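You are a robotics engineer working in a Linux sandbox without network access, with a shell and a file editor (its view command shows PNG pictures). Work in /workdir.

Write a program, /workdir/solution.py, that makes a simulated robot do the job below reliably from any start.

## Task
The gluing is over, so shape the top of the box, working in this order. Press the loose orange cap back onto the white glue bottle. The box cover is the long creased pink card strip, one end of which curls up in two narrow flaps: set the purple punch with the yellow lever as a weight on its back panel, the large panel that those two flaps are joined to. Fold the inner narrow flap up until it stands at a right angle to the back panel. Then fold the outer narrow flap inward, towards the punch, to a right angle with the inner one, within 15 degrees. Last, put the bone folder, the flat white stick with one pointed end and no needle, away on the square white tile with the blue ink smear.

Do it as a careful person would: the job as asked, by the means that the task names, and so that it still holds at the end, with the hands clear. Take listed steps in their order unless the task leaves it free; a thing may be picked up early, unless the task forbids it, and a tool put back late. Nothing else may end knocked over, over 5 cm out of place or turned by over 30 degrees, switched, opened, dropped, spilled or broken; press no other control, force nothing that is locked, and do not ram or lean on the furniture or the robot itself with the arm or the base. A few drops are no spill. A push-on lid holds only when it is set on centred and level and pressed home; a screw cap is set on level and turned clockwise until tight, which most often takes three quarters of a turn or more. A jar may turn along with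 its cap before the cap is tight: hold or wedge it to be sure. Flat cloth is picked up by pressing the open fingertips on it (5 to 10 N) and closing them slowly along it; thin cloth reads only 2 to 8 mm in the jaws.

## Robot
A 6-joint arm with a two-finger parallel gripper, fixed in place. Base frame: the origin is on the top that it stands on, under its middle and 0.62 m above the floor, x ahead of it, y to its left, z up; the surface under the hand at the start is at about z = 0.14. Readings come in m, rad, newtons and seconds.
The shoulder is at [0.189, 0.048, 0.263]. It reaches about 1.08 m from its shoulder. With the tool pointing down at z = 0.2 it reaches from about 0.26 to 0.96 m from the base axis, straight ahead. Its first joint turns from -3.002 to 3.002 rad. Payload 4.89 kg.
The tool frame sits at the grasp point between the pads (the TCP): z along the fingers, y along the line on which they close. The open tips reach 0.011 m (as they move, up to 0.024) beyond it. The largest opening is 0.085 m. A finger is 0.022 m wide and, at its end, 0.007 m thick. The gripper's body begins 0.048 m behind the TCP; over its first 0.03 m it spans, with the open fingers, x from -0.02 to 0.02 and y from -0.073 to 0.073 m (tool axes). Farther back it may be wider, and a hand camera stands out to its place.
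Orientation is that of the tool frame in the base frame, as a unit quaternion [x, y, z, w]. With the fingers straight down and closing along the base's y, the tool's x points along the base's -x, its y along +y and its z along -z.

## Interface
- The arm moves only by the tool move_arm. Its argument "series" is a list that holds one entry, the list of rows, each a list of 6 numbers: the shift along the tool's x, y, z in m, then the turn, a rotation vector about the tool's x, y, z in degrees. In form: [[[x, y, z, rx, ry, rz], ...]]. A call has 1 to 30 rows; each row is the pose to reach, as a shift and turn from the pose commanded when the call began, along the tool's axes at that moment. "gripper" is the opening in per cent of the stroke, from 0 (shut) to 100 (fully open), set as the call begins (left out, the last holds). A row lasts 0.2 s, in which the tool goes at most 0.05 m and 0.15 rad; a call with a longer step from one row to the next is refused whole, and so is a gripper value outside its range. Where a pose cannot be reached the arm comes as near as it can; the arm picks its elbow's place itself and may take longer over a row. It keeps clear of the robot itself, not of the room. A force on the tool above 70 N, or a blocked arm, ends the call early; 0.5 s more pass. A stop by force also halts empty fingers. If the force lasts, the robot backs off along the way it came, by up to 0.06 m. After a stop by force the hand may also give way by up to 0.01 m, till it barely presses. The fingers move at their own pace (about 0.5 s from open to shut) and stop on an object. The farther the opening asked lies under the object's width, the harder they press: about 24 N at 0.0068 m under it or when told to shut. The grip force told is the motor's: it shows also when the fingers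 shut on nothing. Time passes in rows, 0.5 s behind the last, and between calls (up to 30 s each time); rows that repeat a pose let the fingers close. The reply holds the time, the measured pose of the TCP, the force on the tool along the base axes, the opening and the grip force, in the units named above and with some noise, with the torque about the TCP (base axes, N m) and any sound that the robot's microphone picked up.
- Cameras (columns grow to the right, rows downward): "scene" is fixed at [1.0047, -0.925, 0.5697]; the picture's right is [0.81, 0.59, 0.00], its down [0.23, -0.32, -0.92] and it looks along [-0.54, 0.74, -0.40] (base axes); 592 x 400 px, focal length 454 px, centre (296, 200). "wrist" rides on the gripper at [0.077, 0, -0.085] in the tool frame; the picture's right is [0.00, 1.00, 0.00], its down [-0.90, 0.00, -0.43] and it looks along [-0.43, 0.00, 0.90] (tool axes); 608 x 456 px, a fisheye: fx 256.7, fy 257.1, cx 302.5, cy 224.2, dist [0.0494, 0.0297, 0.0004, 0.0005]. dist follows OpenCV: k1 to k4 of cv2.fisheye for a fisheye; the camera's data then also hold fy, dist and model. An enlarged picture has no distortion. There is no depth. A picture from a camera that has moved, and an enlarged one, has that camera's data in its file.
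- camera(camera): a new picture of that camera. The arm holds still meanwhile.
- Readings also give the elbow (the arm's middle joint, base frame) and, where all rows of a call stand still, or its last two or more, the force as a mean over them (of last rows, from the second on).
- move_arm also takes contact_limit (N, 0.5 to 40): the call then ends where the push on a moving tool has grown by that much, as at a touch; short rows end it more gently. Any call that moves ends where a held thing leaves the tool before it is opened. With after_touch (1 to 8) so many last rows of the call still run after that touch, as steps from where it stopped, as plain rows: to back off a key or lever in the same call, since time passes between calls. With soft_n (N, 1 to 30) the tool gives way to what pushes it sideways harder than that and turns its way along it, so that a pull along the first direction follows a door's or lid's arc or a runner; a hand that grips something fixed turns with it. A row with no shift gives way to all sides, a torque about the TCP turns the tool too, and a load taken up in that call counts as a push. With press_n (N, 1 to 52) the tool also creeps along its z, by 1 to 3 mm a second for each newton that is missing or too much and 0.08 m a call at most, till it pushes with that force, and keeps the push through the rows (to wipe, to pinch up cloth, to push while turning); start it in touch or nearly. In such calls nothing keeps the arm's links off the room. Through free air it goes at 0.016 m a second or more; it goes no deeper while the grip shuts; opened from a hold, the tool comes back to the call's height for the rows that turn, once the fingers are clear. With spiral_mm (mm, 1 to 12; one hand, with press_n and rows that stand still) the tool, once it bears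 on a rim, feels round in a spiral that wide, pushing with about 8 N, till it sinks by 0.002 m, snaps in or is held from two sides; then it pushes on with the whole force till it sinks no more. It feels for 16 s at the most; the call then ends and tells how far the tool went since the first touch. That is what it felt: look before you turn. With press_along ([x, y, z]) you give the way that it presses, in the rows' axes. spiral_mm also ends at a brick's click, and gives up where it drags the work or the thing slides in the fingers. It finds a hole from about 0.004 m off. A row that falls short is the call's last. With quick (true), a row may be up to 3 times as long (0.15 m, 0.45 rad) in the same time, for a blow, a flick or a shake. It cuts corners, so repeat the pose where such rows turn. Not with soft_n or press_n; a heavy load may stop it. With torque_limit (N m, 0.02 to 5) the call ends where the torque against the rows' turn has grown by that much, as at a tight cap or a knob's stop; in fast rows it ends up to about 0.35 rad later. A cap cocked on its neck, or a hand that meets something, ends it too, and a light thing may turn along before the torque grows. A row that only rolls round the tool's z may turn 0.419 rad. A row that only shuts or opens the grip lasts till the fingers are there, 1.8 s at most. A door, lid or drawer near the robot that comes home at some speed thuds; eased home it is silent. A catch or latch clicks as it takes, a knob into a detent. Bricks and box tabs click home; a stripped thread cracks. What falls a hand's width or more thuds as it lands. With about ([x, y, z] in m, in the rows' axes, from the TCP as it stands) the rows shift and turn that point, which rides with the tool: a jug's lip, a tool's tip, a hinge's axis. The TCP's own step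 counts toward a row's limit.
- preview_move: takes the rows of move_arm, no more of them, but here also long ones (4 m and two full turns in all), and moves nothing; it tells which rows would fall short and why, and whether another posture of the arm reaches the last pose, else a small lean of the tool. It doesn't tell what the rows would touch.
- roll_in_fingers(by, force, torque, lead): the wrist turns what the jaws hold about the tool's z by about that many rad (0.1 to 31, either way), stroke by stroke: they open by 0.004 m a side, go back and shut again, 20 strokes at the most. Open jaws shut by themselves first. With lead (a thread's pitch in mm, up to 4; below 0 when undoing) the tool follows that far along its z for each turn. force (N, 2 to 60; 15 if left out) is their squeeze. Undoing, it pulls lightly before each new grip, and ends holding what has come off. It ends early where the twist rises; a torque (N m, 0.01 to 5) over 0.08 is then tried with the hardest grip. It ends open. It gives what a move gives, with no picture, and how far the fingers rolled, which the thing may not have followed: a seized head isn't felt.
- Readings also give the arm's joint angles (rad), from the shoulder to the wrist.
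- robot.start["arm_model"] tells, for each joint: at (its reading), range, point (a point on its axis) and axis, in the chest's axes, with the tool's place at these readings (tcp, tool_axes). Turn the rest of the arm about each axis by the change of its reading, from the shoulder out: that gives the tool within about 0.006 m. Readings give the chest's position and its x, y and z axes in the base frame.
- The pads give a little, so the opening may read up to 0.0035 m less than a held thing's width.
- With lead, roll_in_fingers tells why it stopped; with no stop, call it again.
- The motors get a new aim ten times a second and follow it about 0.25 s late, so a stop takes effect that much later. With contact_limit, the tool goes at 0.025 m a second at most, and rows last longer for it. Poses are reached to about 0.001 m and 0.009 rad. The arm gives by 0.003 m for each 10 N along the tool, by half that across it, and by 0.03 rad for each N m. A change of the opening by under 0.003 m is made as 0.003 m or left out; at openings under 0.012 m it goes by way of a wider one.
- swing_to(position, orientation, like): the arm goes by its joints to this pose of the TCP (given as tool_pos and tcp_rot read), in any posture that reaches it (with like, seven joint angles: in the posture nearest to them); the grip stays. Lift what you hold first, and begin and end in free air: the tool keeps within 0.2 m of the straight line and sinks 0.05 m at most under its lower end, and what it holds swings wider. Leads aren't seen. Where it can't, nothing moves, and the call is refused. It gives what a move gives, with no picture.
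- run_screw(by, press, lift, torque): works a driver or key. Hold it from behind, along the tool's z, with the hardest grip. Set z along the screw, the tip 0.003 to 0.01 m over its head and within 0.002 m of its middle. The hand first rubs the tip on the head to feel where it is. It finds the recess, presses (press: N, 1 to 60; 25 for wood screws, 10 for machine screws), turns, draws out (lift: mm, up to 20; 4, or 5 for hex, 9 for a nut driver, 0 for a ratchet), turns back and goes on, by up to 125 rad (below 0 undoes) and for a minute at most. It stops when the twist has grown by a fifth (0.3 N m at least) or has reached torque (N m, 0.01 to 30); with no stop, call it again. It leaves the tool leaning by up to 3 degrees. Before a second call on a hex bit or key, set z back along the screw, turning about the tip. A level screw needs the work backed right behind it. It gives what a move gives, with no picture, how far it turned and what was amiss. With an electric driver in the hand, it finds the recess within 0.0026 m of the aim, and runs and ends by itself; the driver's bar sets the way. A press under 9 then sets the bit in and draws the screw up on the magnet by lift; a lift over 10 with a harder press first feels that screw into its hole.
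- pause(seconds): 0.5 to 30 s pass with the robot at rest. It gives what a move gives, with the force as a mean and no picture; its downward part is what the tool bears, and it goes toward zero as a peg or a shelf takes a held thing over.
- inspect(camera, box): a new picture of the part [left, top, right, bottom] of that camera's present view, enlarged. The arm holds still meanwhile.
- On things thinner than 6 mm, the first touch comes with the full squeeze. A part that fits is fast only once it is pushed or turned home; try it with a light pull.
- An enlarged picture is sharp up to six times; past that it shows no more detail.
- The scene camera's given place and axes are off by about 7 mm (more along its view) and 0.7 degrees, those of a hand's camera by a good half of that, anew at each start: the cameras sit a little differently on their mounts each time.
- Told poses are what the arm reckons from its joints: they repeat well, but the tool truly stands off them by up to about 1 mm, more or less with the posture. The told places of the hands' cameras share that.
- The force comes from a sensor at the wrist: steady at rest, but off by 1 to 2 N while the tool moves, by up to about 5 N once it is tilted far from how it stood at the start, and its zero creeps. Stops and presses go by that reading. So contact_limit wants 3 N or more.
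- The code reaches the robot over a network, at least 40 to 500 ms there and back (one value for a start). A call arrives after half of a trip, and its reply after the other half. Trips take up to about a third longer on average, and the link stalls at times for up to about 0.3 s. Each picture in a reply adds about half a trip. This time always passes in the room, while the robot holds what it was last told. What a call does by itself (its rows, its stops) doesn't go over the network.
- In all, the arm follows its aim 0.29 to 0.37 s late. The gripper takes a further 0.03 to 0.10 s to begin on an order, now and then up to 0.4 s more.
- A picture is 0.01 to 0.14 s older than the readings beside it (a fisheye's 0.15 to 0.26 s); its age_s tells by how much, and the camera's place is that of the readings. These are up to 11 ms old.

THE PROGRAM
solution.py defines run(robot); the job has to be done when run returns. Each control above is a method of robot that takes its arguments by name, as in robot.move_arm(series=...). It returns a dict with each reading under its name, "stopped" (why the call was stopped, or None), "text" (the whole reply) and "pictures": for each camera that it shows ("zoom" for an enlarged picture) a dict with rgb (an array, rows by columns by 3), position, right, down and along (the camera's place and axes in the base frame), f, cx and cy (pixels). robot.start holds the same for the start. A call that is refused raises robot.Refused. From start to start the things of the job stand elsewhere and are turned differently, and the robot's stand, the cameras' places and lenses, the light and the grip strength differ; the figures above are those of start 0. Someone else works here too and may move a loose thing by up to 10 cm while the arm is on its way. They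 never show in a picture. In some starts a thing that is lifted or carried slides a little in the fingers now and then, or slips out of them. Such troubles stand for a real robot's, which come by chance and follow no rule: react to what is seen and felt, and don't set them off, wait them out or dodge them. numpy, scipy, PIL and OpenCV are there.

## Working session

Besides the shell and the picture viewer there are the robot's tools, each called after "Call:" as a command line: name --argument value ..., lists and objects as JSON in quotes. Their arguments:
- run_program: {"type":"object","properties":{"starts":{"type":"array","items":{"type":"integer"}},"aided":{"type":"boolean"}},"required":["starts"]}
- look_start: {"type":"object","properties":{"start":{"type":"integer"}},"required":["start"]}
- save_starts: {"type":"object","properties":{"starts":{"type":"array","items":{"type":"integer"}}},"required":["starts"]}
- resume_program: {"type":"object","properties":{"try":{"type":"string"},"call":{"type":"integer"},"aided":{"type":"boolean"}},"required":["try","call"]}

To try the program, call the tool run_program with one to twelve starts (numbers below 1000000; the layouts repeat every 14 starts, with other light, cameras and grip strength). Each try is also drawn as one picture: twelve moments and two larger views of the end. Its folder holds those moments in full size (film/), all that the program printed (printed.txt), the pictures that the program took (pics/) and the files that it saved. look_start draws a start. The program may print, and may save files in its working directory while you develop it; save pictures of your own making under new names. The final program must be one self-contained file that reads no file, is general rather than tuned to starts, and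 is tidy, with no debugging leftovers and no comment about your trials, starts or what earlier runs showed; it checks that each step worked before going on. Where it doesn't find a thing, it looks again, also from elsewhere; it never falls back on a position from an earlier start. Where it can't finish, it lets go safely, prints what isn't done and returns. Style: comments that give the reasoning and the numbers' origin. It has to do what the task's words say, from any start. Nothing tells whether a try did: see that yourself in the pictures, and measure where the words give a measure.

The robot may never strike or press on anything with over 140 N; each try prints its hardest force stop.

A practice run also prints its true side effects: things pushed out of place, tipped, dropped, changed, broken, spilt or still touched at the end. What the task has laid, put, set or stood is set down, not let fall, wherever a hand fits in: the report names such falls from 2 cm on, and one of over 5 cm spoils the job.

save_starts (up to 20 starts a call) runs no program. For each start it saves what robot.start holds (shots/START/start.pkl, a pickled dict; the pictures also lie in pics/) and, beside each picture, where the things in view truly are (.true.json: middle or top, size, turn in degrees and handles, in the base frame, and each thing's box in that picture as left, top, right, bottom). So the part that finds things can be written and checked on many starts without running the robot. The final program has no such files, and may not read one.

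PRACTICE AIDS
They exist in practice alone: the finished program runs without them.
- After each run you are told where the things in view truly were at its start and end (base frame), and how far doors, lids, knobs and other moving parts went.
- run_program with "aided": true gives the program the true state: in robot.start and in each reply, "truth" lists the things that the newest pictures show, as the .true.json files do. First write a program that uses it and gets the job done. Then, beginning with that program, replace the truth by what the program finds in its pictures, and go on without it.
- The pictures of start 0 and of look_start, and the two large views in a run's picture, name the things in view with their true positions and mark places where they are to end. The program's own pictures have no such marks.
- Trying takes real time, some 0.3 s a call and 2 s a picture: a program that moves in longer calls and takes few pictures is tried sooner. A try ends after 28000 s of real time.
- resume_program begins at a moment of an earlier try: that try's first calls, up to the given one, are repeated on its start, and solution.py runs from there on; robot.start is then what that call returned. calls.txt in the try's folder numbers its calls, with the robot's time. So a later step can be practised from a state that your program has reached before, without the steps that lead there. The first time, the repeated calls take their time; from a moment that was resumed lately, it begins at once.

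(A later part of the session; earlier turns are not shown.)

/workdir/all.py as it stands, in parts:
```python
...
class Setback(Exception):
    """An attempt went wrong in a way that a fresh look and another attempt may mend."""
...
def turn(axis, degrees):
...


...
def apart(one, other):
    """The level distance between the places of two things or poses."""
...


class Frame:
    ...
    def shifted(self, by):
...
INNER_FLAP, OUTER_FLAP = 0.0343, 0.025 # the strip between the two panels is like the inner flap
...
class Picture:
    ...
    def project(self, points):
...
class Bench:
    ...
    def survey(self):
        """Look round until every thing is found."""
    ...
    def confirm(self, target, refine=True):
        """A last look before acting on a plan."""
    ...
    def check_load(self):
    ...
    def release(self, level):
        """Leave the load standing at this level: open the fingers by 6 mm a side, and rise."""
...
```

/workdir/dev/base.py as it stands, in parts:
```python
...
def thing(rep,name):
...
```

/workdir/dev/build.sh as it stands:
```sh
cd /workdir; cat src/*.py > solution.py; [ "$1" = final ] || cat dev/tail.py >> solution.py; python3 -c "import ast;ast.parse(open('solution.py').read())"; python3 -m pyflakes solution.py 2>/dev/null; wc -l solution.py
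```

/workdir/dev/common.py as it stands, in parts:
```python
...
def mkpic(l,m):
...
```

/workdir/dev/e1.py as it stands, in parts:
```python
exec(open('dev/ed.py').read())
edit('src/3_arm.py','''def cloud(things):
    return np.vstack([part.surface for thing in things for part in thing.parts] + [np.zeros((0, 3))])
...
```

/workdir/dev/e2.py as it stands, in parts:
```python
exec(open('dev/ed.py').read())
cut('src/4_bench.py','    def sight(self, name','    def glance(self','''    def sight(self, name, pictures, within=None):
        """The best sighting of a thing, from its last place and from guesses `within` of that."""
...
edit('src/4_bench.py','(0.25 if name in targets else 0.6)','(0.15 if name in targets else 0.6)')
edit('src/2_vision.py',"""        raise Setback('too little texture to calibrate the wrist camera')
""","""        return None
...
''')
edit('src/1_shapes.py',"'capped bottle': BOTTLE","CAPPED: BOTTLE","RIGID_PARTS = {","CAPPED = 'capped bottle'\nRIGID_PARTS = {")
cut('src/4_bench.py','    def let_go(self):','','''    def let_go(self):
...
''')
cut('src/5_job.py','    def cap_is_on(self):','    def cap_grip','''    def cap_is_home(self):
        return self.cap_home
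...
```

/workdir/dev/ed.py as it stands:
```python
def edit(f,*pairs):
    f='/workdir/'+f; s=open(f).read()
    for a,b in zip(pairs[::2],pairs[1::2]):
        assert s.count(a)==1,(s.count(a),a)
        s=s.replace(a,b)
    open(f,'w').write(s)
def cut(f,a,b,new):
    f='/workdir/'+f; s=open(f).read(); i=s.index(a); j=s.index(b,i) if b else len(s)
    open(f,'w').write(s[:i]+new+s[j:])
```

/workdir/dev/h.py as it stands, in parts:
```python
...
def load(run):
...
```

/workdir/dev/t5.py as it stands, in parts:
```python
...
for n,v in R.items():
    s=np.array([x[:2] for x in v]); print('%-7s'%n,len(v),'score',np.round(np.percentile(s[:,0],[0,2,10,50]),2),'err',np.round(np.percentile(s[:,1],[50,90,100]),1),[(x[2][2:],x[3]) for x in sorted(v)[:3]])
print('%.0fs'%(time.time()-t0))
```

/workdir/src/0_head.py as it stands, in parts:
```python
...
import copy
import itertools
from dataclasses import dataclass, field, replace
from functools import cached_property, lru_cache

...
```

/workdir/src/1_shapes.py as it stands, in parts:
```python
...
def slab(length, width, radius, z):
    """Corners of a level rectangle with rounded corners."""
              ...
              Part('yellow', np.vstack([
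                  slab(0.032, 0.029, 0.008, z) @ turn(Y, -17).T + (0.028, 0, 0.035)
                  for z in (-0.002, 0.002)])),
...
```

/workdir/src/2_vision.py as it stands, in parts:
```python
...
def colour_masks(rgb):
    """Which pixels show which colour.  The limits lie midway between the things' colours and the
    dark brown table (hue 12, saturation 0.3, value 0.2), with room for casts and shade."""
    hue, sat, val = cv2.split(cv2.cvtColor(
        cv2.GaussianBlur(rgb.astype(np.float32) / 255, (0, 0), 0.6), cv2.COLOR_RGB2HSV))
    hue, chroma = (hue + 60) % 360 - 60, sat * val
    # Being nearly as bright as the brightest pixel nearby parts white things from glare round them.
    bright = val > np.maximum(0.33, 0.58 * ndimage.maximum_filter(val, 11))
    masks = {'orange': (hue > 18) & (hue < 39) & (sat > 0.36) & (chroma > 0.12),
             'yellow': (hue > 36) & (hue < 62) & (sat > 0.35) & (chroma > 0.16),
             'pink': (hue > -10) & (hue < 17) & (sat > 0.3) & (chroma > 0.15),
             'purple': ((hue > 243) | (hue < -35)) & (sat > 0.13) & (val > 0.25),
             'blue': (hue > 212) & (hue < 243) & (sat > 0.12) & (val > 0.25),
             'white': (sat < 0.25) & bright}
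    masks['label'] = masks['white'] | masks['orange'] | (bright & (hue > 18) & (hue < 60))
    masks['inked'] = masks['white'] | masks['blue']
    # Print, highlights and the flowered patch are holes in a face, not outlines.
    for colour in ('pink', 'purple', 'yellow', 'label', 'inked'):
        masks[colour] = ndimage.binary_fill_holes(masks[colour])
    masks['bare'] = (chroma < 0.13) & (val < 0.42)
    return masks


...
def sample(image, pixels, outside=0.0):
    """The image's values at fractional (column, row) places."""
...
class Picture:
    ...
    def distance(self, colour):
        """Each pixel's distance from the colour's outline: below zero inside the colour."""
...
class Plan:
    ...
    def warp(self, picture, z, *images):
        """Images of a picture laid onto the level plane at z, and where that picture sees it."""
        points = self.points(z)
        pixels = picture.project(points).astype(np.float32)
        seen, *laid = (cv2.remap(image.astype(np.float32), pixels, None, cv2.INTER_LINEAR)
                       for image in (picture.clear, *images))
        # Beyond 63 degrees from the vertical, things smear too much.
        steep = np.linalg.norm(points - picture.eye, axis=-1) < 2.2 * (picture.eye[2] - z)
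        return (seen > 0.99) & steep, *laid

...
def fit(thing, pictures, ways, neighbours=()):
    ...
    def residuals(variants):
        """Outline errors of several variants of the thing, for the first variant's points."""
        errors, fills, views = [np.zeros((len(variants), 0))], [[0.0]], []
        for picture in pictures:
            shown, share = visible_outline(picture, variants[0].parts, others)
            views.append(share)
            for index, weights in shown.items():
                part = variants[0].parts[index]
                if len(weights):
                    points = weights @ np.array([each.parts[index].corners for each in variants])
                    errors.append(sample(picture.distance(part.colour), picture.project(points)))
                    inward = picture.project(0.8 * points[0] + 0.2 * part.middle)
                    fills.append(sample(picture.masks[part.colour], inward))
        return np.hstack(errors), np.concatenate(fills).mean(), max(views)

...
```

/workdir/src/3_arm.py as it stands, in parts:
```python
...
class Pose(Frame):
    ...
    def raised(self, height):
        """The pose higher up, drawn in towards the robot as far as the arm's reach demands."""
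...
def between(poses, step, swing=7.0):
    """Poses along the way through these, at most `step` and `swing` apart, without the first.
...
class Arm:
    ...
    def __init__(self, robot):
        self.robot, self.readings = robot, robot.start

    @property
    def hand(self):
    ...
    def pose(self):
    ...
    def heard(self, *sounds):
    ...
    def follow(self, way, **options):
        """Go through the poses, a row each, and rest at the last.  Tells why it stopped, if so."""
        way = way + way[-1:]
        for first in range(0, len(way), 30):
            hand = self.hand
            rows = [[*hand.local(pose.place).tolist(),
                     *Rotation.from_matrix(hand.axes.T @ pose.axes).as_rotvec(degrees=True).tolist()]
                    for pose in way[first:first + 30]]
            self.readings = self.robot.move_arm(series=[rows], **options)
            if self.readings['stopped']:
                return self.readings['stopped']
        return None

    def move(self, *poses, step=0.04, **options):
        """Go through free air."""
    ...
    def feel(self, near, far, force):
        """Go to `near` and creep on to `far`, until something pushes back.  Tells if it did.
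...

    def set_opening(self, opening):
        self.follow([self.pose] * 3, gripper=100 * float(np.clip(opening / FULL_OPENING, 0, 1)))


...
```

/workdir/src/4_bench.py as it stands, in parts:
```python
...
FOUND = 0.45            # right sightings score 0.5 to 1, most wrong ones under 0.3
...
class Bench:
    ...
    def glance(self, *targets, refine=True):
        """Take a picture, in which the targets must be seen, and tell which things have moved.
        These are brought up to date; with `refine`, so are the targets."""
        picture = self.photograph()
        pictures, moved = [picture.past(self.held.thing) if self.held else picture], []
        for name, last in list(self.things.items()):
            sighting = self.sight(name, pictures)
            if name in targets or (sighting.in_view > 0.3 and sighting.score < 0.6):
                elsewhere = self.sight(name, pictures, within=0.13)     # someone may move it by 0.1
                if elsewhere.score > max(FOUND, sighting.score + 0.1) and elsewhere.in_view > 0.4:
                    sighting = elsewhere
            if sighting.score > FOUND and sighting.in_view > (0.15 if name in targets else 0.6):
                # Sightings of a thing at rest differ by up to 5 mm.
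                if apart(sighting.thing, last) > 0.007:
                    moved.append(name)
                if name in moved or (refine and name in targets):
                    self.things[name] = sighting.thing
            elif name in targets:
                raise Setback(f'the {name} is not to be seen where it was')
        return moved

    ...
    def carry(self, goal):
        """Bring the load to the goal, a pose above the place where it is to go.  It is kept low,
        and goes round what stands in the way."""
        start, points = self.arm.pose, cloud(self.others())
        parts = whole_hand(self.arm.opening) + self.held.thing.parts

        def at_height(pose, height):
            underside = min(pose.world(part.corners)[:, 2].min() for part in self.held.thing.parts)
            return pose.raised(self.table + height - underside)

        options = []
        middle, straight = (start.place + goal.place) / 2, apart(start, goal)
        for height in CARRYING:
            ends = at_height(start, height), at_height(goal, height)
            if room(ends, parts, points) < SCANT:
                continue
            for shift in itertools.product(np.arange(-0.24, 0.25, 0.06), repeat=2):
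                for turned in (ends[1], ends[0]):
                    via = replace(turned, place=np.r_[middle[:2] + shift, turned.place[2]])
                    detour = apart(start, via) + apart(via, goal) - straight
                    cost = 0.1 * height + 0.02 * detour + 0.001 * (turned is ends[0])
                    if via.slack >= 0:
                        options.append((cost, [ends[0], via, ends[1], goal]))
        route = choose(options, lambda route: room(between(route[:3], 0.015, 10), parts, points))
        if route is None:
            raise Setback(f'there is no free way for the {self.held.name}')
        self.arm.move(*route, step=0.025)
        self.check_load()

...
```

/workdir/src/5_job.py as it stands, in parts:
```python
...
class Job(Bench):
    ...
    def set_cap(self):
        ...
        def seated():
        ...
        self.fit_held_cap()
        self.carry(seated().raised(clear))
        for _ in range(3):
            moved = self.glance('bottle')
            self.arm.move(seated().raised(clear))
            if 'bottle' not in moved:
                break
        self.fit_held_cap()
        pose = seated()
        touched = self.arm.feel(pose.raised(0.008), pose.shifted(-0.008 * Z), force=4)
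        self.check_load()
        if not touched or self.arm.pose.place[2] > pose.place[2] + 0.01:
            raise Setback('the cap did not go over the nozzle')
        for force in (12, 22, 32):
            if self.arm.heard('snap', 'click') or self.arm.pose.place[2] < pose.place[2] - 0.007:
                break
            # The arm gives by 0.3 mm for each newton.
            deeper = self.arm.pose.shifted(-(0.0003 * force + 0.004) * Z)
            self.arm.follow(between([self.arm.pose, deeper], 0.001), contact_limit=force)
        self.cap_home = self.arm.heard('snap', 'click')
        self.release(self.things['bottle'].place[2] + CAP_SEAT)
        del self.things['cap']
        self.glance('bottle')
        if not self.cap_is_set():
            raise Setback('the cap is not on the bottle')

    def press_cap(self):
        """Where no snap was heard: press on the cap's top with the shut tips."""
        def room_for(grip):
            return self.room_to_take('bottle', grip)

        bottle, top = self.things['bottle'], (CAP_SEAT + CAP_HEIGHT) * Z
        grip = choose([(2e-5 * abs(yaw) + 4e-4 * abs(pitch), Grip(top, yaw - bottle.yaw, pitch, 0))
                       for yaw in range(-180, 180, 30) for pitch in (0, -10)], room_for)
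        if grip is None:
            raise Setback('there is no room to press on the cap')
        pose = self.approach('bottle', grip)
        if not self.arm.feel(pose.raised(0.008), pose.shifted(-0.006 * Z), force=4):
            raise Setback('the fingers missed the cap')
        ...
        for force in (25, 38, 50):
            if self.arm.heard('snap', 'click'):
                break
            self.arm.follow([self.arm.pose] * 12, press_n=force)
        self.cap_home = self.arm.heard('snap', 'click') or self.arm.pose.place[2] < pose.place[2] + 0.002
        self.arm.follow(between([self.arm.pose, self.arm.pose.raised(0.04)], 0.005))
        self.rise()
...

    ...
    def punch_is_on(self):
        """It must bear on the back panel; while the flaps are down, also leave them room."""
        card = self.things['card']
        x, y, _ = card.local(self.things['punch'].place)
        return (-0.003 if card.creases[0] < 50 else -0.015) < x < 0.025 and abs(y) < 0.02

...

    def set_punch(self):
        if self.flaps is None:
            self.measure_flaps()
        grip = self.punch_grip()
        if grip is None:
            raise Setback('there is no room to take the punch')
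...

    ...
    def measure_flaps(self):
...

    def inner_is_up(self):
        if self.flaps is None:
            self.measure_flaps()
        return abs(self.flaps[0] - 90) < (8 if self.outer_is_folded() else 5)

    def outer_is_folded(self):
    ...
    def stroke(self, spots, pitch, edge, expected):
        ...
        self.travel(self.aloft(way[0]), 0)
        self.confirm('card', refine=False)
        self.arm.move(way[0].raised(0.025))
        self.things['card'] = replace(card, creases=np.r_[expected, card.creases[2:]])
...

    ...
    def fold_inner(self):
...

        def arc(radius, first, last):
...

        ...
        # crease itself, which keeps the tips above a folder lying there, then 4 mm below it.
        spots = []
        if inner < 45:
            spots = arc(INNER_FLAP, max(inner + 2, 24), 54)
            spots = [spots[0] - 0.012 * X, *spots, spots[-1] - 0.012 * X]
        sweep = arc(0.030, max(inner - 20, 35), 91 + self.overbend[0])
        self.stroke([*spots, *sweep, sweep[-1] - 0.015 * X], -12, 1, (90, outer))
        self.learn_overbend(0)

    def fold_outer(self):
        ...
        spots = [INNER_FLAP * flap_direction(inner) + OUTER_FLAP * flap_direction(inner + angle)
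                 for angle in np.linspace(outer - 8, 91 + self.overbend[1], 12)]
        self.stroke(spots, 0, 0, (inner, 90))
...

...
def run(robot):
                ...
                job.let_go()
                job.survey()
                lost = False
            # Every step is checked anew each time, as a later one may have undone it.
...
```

Call:
resume_program --try "010_start10" --call 21 --aided true

```text
start 10: the program ran to its end; ended at 132 s after 35 calls; force stops 0; side effects: none; picture: runs/015_start10/film.png
truly, at the start (base frame, m): glue bottle middle [0.765, -0.254, 0.206], turned -4.0 degrees; corner punch middle [0.663, -0.249, 0.155], turned 180.0 degrees; box cover back panel top [0.65, -0.47, 0.141], turned 90.0 degrees; box top flap middle [0.588, -0.47, 0.147], turned to 21.9 degrees (shut 90.0, open 0.0); flowered closing flap middle [0.569, -0.47, 0.166], turned to 57.0 degrees (shut 90.0, open 0.0); bone folder middle [0.842, -0.576, 0.143], turned 53.0 degrees; ink mixing tile middle [0.482, -0.094, 0.144], turned -179.0 degrees; cork piercing mat middle [0.41, -0.335, 0.143], turned 2.0 degrees; gift card blank middle [0.343, -0.2, 0.14], turned 2.0 degrees; gift card blank middle [0.411, -0.196, 0.14], turned -3.0 degrees; gift card blank middle [0.479, -0.2, 0.14], turned 1.0 degrees
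truly, at the end (base frame, m): glue bottle middle [0.765, -0.254, 0.206], turned -4.0 degrees; corner punch middle [0.663, -0.249, 0.155], turned 180.0 degrees; box cover back panel top [0.65, -0.47, 0.141], turned 90.0 degrees; box top flap middle [0.588, -0.47, 0.147], turned to 21.9 degrees (shut 90.0, open 0.0); flowered closing flap middle [0.569, -0.47, 0.166], turned to 57.0 degrees (shut 90.0, open 0.0); bone folder middle [0.842, -0.576, 0.143], turned 53.0 degrees; ink mixing tile middle [0.482, -0.094, 0.144], turned -179.0 degrees; glue bottle cap middle [0.768, -0.35, 0.149], turned -69.0 degrees; box front flap middle [0.775, -0.47, 0.157], turned to 12.0 degrees (shut 90.0, open 0.0); corner punch lever middle [0.663, -0.276, 0.174], turned to -0.0 degrees (shut 0.0, open 30.0); box bottom flap middle [0.713, -0.47, 0.142], turned to 5.4 degrees (shut 90.0, open 0.0); box cover middle [0.65, -0.47, 0.14], turned 90.0 degrees; paper scrap middle [0.788, -0.141, 0.141], its own corners [[0.782, -0.15, 0.143], [0.796, -0.148, 0.141], [0.794, -0.132, 0.142], [0.78, -0.134, 0.141]], 100% lying open; wet wipe pack middle [0.722, -0.102, 0.15]; small spray bottle middle [0.822, -0.094, 0.191], turned 150.0 degrees; gift card blank middle [0.547, -0.196, 0.14], turned 4.0 degrees
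truly, parts that move: box top flap turns from 90 (shut) to 0 (open) degrees: 21.9 at the start, 21.9 to 21.9 on the way, 21.9 at the end; flowered closing flap turns from 90 (shut) to 0 (open) degrees: 57 at the start, 57 to 57 on the way, 57 at the end; box front flap turns from 90 (shut) to 0 (open) degrees: 12 at the start, 12 to 12 on the way, 12 at the end; corner punch lever turns from 0 (shut) to 30 (open) degrees: -0 at the start, -0 to -0 on the way, -0 at the end; box bottom flap turns from 90 (shut) to 0 (open) degrees: 5.4 at the start, 5.4 to 5.4 on the way, 5.4 at the end; spray button slides from 0 (shut) to 6 (open) mm: -0 at the start, -0 to -0 on the way, -0 at the end
released
68.3 {'name': 'glue bottle cap', 'centre': [0.768, -0.35, 0.149], 'size': [0.017, 0.017, 0.03], 'yaw': -69.0, 'tilt': 90, 'foot_top_z': [0.14, 0.158]}
70.1 {'name': 'glue bottle cap', 'centre': [0.768, -0.35, 0.149], 'size': [0.017, 0.017, 0.03], 'yaw': -69.0, 'tilt': 90, 'foot_top_z': [0.14, 0.158]}
71.9 {'name': 'glue bottle cap', 'centre': [0.768, -0.35, 0.149], 'size': [0.017, 0.017, 0.03], 'yaw': -69.0, 'tilt': 90, 'foot_top_z': [0.14, 0.158]}
```

```bash
cd /workdir && cat > dev/v3.py <<'E'
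exec(open('dev/h.py').read())
log0,m=load('010_start10'); rows=[]
def crop(l):
    p=mkpic(l,m); c=np.array(l['truth']['glue bottle cap']['centre']); u=p.project(c)
    return cv2.resize(cv2.getRectSubPix(p.rgb[:,:,::-1].copy(),(70,70),tuple(map(float,u))),(210,210),interpolation=cv2.INTER_CUBIC)
rows.append(np.hstack([crop(dict(l,truth=log0[6]['truth'])) for l in log0[:8]]+[np.zeros((210,210,3),'uint8')]))
for r in ('012','014','015'):
    rows.append(np.hstack([crop(l) for l in pickle.load(open(f'runs/{r}_start10/log.pkl','rb'))]))
cv2.imwrite('dev/a.png',np.vstack(rows))
E
python3 dev/v3.py
```

```text
(no output)
```

View /workdir/dev/a.png

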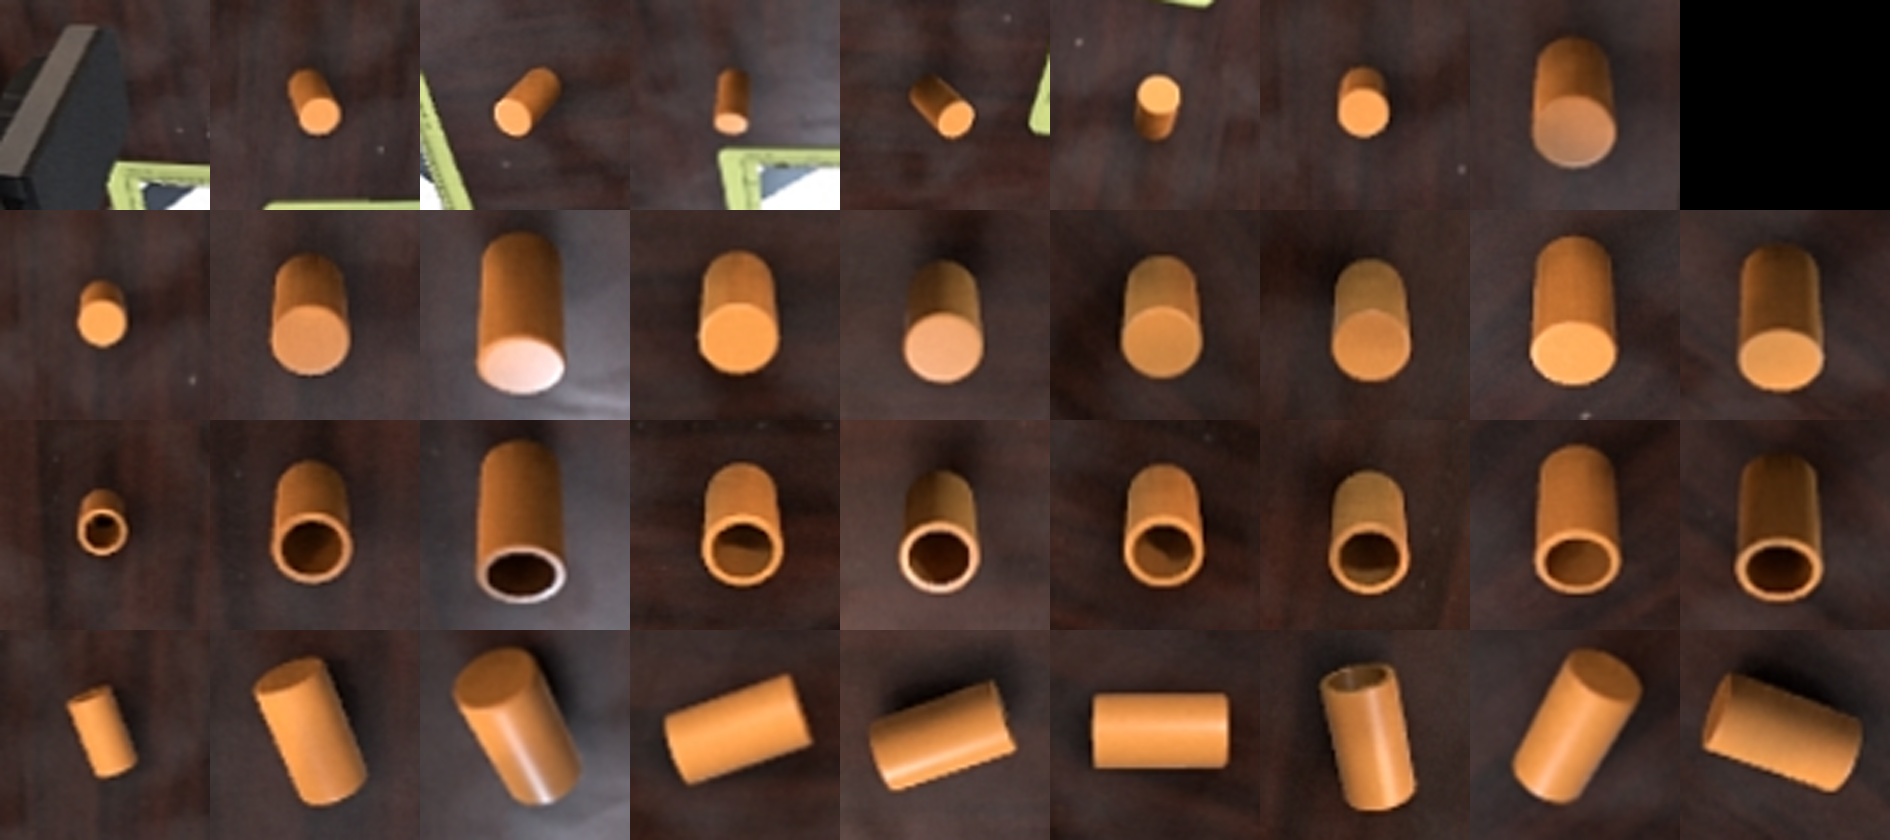

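```bash
cd /workdir && cat > dev/e3.py <<'E'
exec(open('dev/ed.py').read())
edit('src/2_vision.py',"((hue > 243) | (hue < -35)) & (sat > 0.13) & (val > 0.25),","((hue > 243) | (hue < -35)) & (sat > 0.13) & (chroma > 0.035),",
"""            views.append(share)
""","""            views.append(share)
            # From nearer than 0.2 m, the shape's own errors outgrow a pixel.
            scale = min(1.0, np.linalg.norm(thing.place - picture.eye) / 0.2)
""","errors.append(sample(picture.distance(part.colour), picture.project(points)))","pixels = picture.project(points)\n                    errors.append(scale * sample(picture.distance(part.colour), pixels))")
edit('src/1_shapes.py',"slab(0.032, 0.029, 0.008, z) @ turn(Y, -17).T + (0.028, 0, 0.035)","slab(0.031, 0.029, 0.008, z) @ turn(Y, -17).T + (0.0272, 0, 0.035)")
cut('src/4_bench.py',"            if sighting.score > FOUND and sighting.in_view > (0.15","        return moved","""            seen = sighting.in_view > (0.15 if name in targets else 0.6)
            if seen and sighting.score > FOUND:
                # Single sightings of a thing at rest differ by up to 8 mm.
                if apart(sighting.thing, last) > 0.012:
                    moved.append(name)
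                if name in moved or (refine and name in targets):
                    self.things[name] = sighting.thing
            elif name in targets and not (seen and sighting.score > 0.3):
                raise Setback(f'the {name} is not to be seen where it was')
""")
edit('src/4_bench.py',"self.arm.move(*route, step=0.025)","self.arm.move(*route, step=0.02)")
edit('src/3_arm.py',"""    def set_opening(""",'''    def push(self, force):
        """Push straight down with up to this force; the arm gives by 0.3 mm for each newton."""
        deeper = self.pose.shifted(-(0.0003 * force + 0.004) * Z)
        if self.follow(between([self.pose, deeper], 0.001), contact_limit=force) is None:
            # Rows count from the commanded pose, so take back what the arm has given.
            said, given = self.readings['text'], self.pose.place - deeper.place
            self.follow([self.pose.shifted(given)])
            self.readings['text'] += '\\n' + said

    def set_opening(''')
E
python3 dev/e3.py; python3 dev/t5.py '010*' '009*' 2>&1 | tail -30; grep -n "def heard" -A4 src/3_arm.py
```

```text
punch   143 score [0.42 0.5  0.64 0.89] err [ 1.3  2.2 15.9] [('0_start9', 58), ('0_start10', 59), ('0_start9', 55)]
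card    125 score [0.59 0.78 0.85 0.97] err [1.2 2.1 3. ] [('0_start6', 54), ('0_start7', 63), ('0_start2', 13)]
cap     36 score [0.95 0.96 0.97 0.97] err [1.3 1.9 2.5] [('0_start5', 15), ('9_start3', 6), ('9_start1', 16)]
bottle  86 score [0.51 0.54 0.7  0.86] err [1.1 2.1 2.7] [('0_start6', 9), ('9_start9', 28), ('0_start7', 11)]
folder  52 score [0.74 0.84 0.87 0.96] err [1.1 2.8 3.8] [('0_start10', 17), ('0_start10', 69), ('0_start10', 56)]
tile    12 score [0.95 0.96 0.98 0.99] err [1.7 2.3 2.3] [('9_start4', 47), ('0_start5', 9), ('0_start5', 42)]
50s
100:    def heard(self, *sounds):
101-        lines = [line for line in self.readings['text'].splitlines() if line.startswith('heard')]
102-        return any(sound in line for line in lines for sound in sounds)
103-
104-    def follow(self, way, **options):
```

```bash
cd /workdir && cat > dev/e4.py <<'E'
exec(open('dev/ed.py').read())
edit('src/3_arm.py',"""            said, given = self.readings['text'], self.pose.place - deeper.place
            self.follow([self.pose.shifted(given)])
            self.readings['text'] += '\\n' + said
""","""            self.follow([self.pose.shifted(self.pose.place - deeper.place)])
""","""    def heard(self, *sounds):
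        lines = [line for line in self.readings['text'].splitlines() if line.startswith('heard')]
        return any(sound in line for line in lines for sound in sounds)

""","","""        self.robot, self.readings = robot, robot.start
""","""        self.robot, self.readings = robot, robot.start
        self.snapped = False        # set whenever a snap is heard
""","""            if self.readings['stopped']:
""","""            self.snapped |= bool(re.search(r'heard.*(snap|click)', self.readings['text']))
            if self.readings['stopped']:
""")
edit('src/0_head.py',"import itertools\n","import itertools\nimport re\n")
cut('src/5_job.py',"        pose = seated()\n        touched","        self.release(self.things['bottle']","""        pose, self.arm.snapped = seated(), False
        touched = self.arm.feel(pose.raised(0.008), pose.shifted(-0.008 * Z), force=4)
        self.check_load()
        if not touched or self.arm.pose.place[2] > pose.place[2] + 0.01:
            raise Setback('the cap did not go over the nozzle')
        for force in (12, 22):
            if not self.arm.snapped:
                self.arm.push(force)
        self.cap_home = self.arm.snapped
""")
edit('src/5_job.py',"""        if not self.arm.feel(pose.raised(0.008), pose.shifted(-0.006 * Z), force=4):""","""        self.arm.snapped = False
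        if not self.arm.feel(pose.raised(0.008), pose.shifted(-0.006 * Z), force=4):""",
"""            if self.arm.heard('snap', 'click'):
                break
            self.arm.follow([self.arm.pose] * 12, press_n=force)
        self.cap_home = self.arm.heard('snap', 'click') or""","""            if not self.arm.snapped:
                self.arm.follow([self.arm.pose] * 12, press_n=force)
        self.cap_home = self.arm.snapped or""",
"""        card = self.things['card']
        x, y, _ = card.local""","""        if self.flaps is None:
            self.measure_flaps()
        card = self.things['card']
        x, y, _ = card.local""",
"""    def set_punch(self):
        if self.flaps is None:
            self.measure_flaps()
""","""    def set_punch(self):
""","""    def inner_is_up(self):
        if self.flaps is None:
            self.measure_flaps()
        return abs(self.flaps[0] - 90) < (8 if self.outer_is_folded() else 5)
""","""    def inner_is_up(self):
        # Folding the outer flap draws the inner one along by about 2 degrees.
        return abs(self.flaps[0] - 89) < (9 if self.outer_is_folded() else 5.5)
""","        self.confirm('card', refine=False)\n","        self.confirm('punch', refine=False)     # from here, the hand hides most of the card\n",
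"""        spots = []
        if inner < 45:
            spots = arc(INNER_FLAP, max(inner + 2, 24), 54)
            spots = [spots[0] - 0.012 * X, *spots, spots[-1] - 0.012 * X]
        sweep = arc(0.030, max(inner - 20, 35), 91 + self.overbend[0])
""","""        spots, aim = [], 88 + self.overbend[0]      # 2 degrees are the card's and the pads' skin
        if inner < 45:
            spots = arc(INNER_FLAP, max(inner + 2, 24), 54)
            spots = [spots[0] - 0.012 * X, *spots, spots[-1] - 0.012 * X]
            aim += 4                                # over a long stroke, the card creeps by 2 mm
        sweep = arc(0.030, max(inner - 20, 35), aim)
""","np.linspace(outer - 8, 91 + self.overbend[1], 12)","np.linspace(outer - 8, 86 + self.overbend[1], 12)",
"""                job.survey()
                lost = False""","""                job.survey()
                job.flaps, lost = None, False""")
E
python3 dev/e4.py; sh dev/build.sh; sed -i "s/\[(x\[2\]\[2:\],x\[3\]) for x in sorted(v)\[:3\]\]/[(x[2][2:],x[3]) for x in sorted(v)[:3]],[(x[2][2:],x[3],round(x[0],2),round(x[1])) for x in sorted(v,key=lambda x:-x[1])[:3]]/" dev/t5.py;  python3 dev/t5.py '010*' | grep punch
```

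```text
1526 solution.py
punch   78 score [0.44 0.48 0.64 0.89] err [ 1.4  2.3 15.9] [('0_start9', 58), ('0_start10', 59), ('0_start9', 55)] [('0_start7', 44, 0.72, 16), ('0_start10', 69, 0.72, 4), ('0_start10', 56, 0.63, 4)]
```

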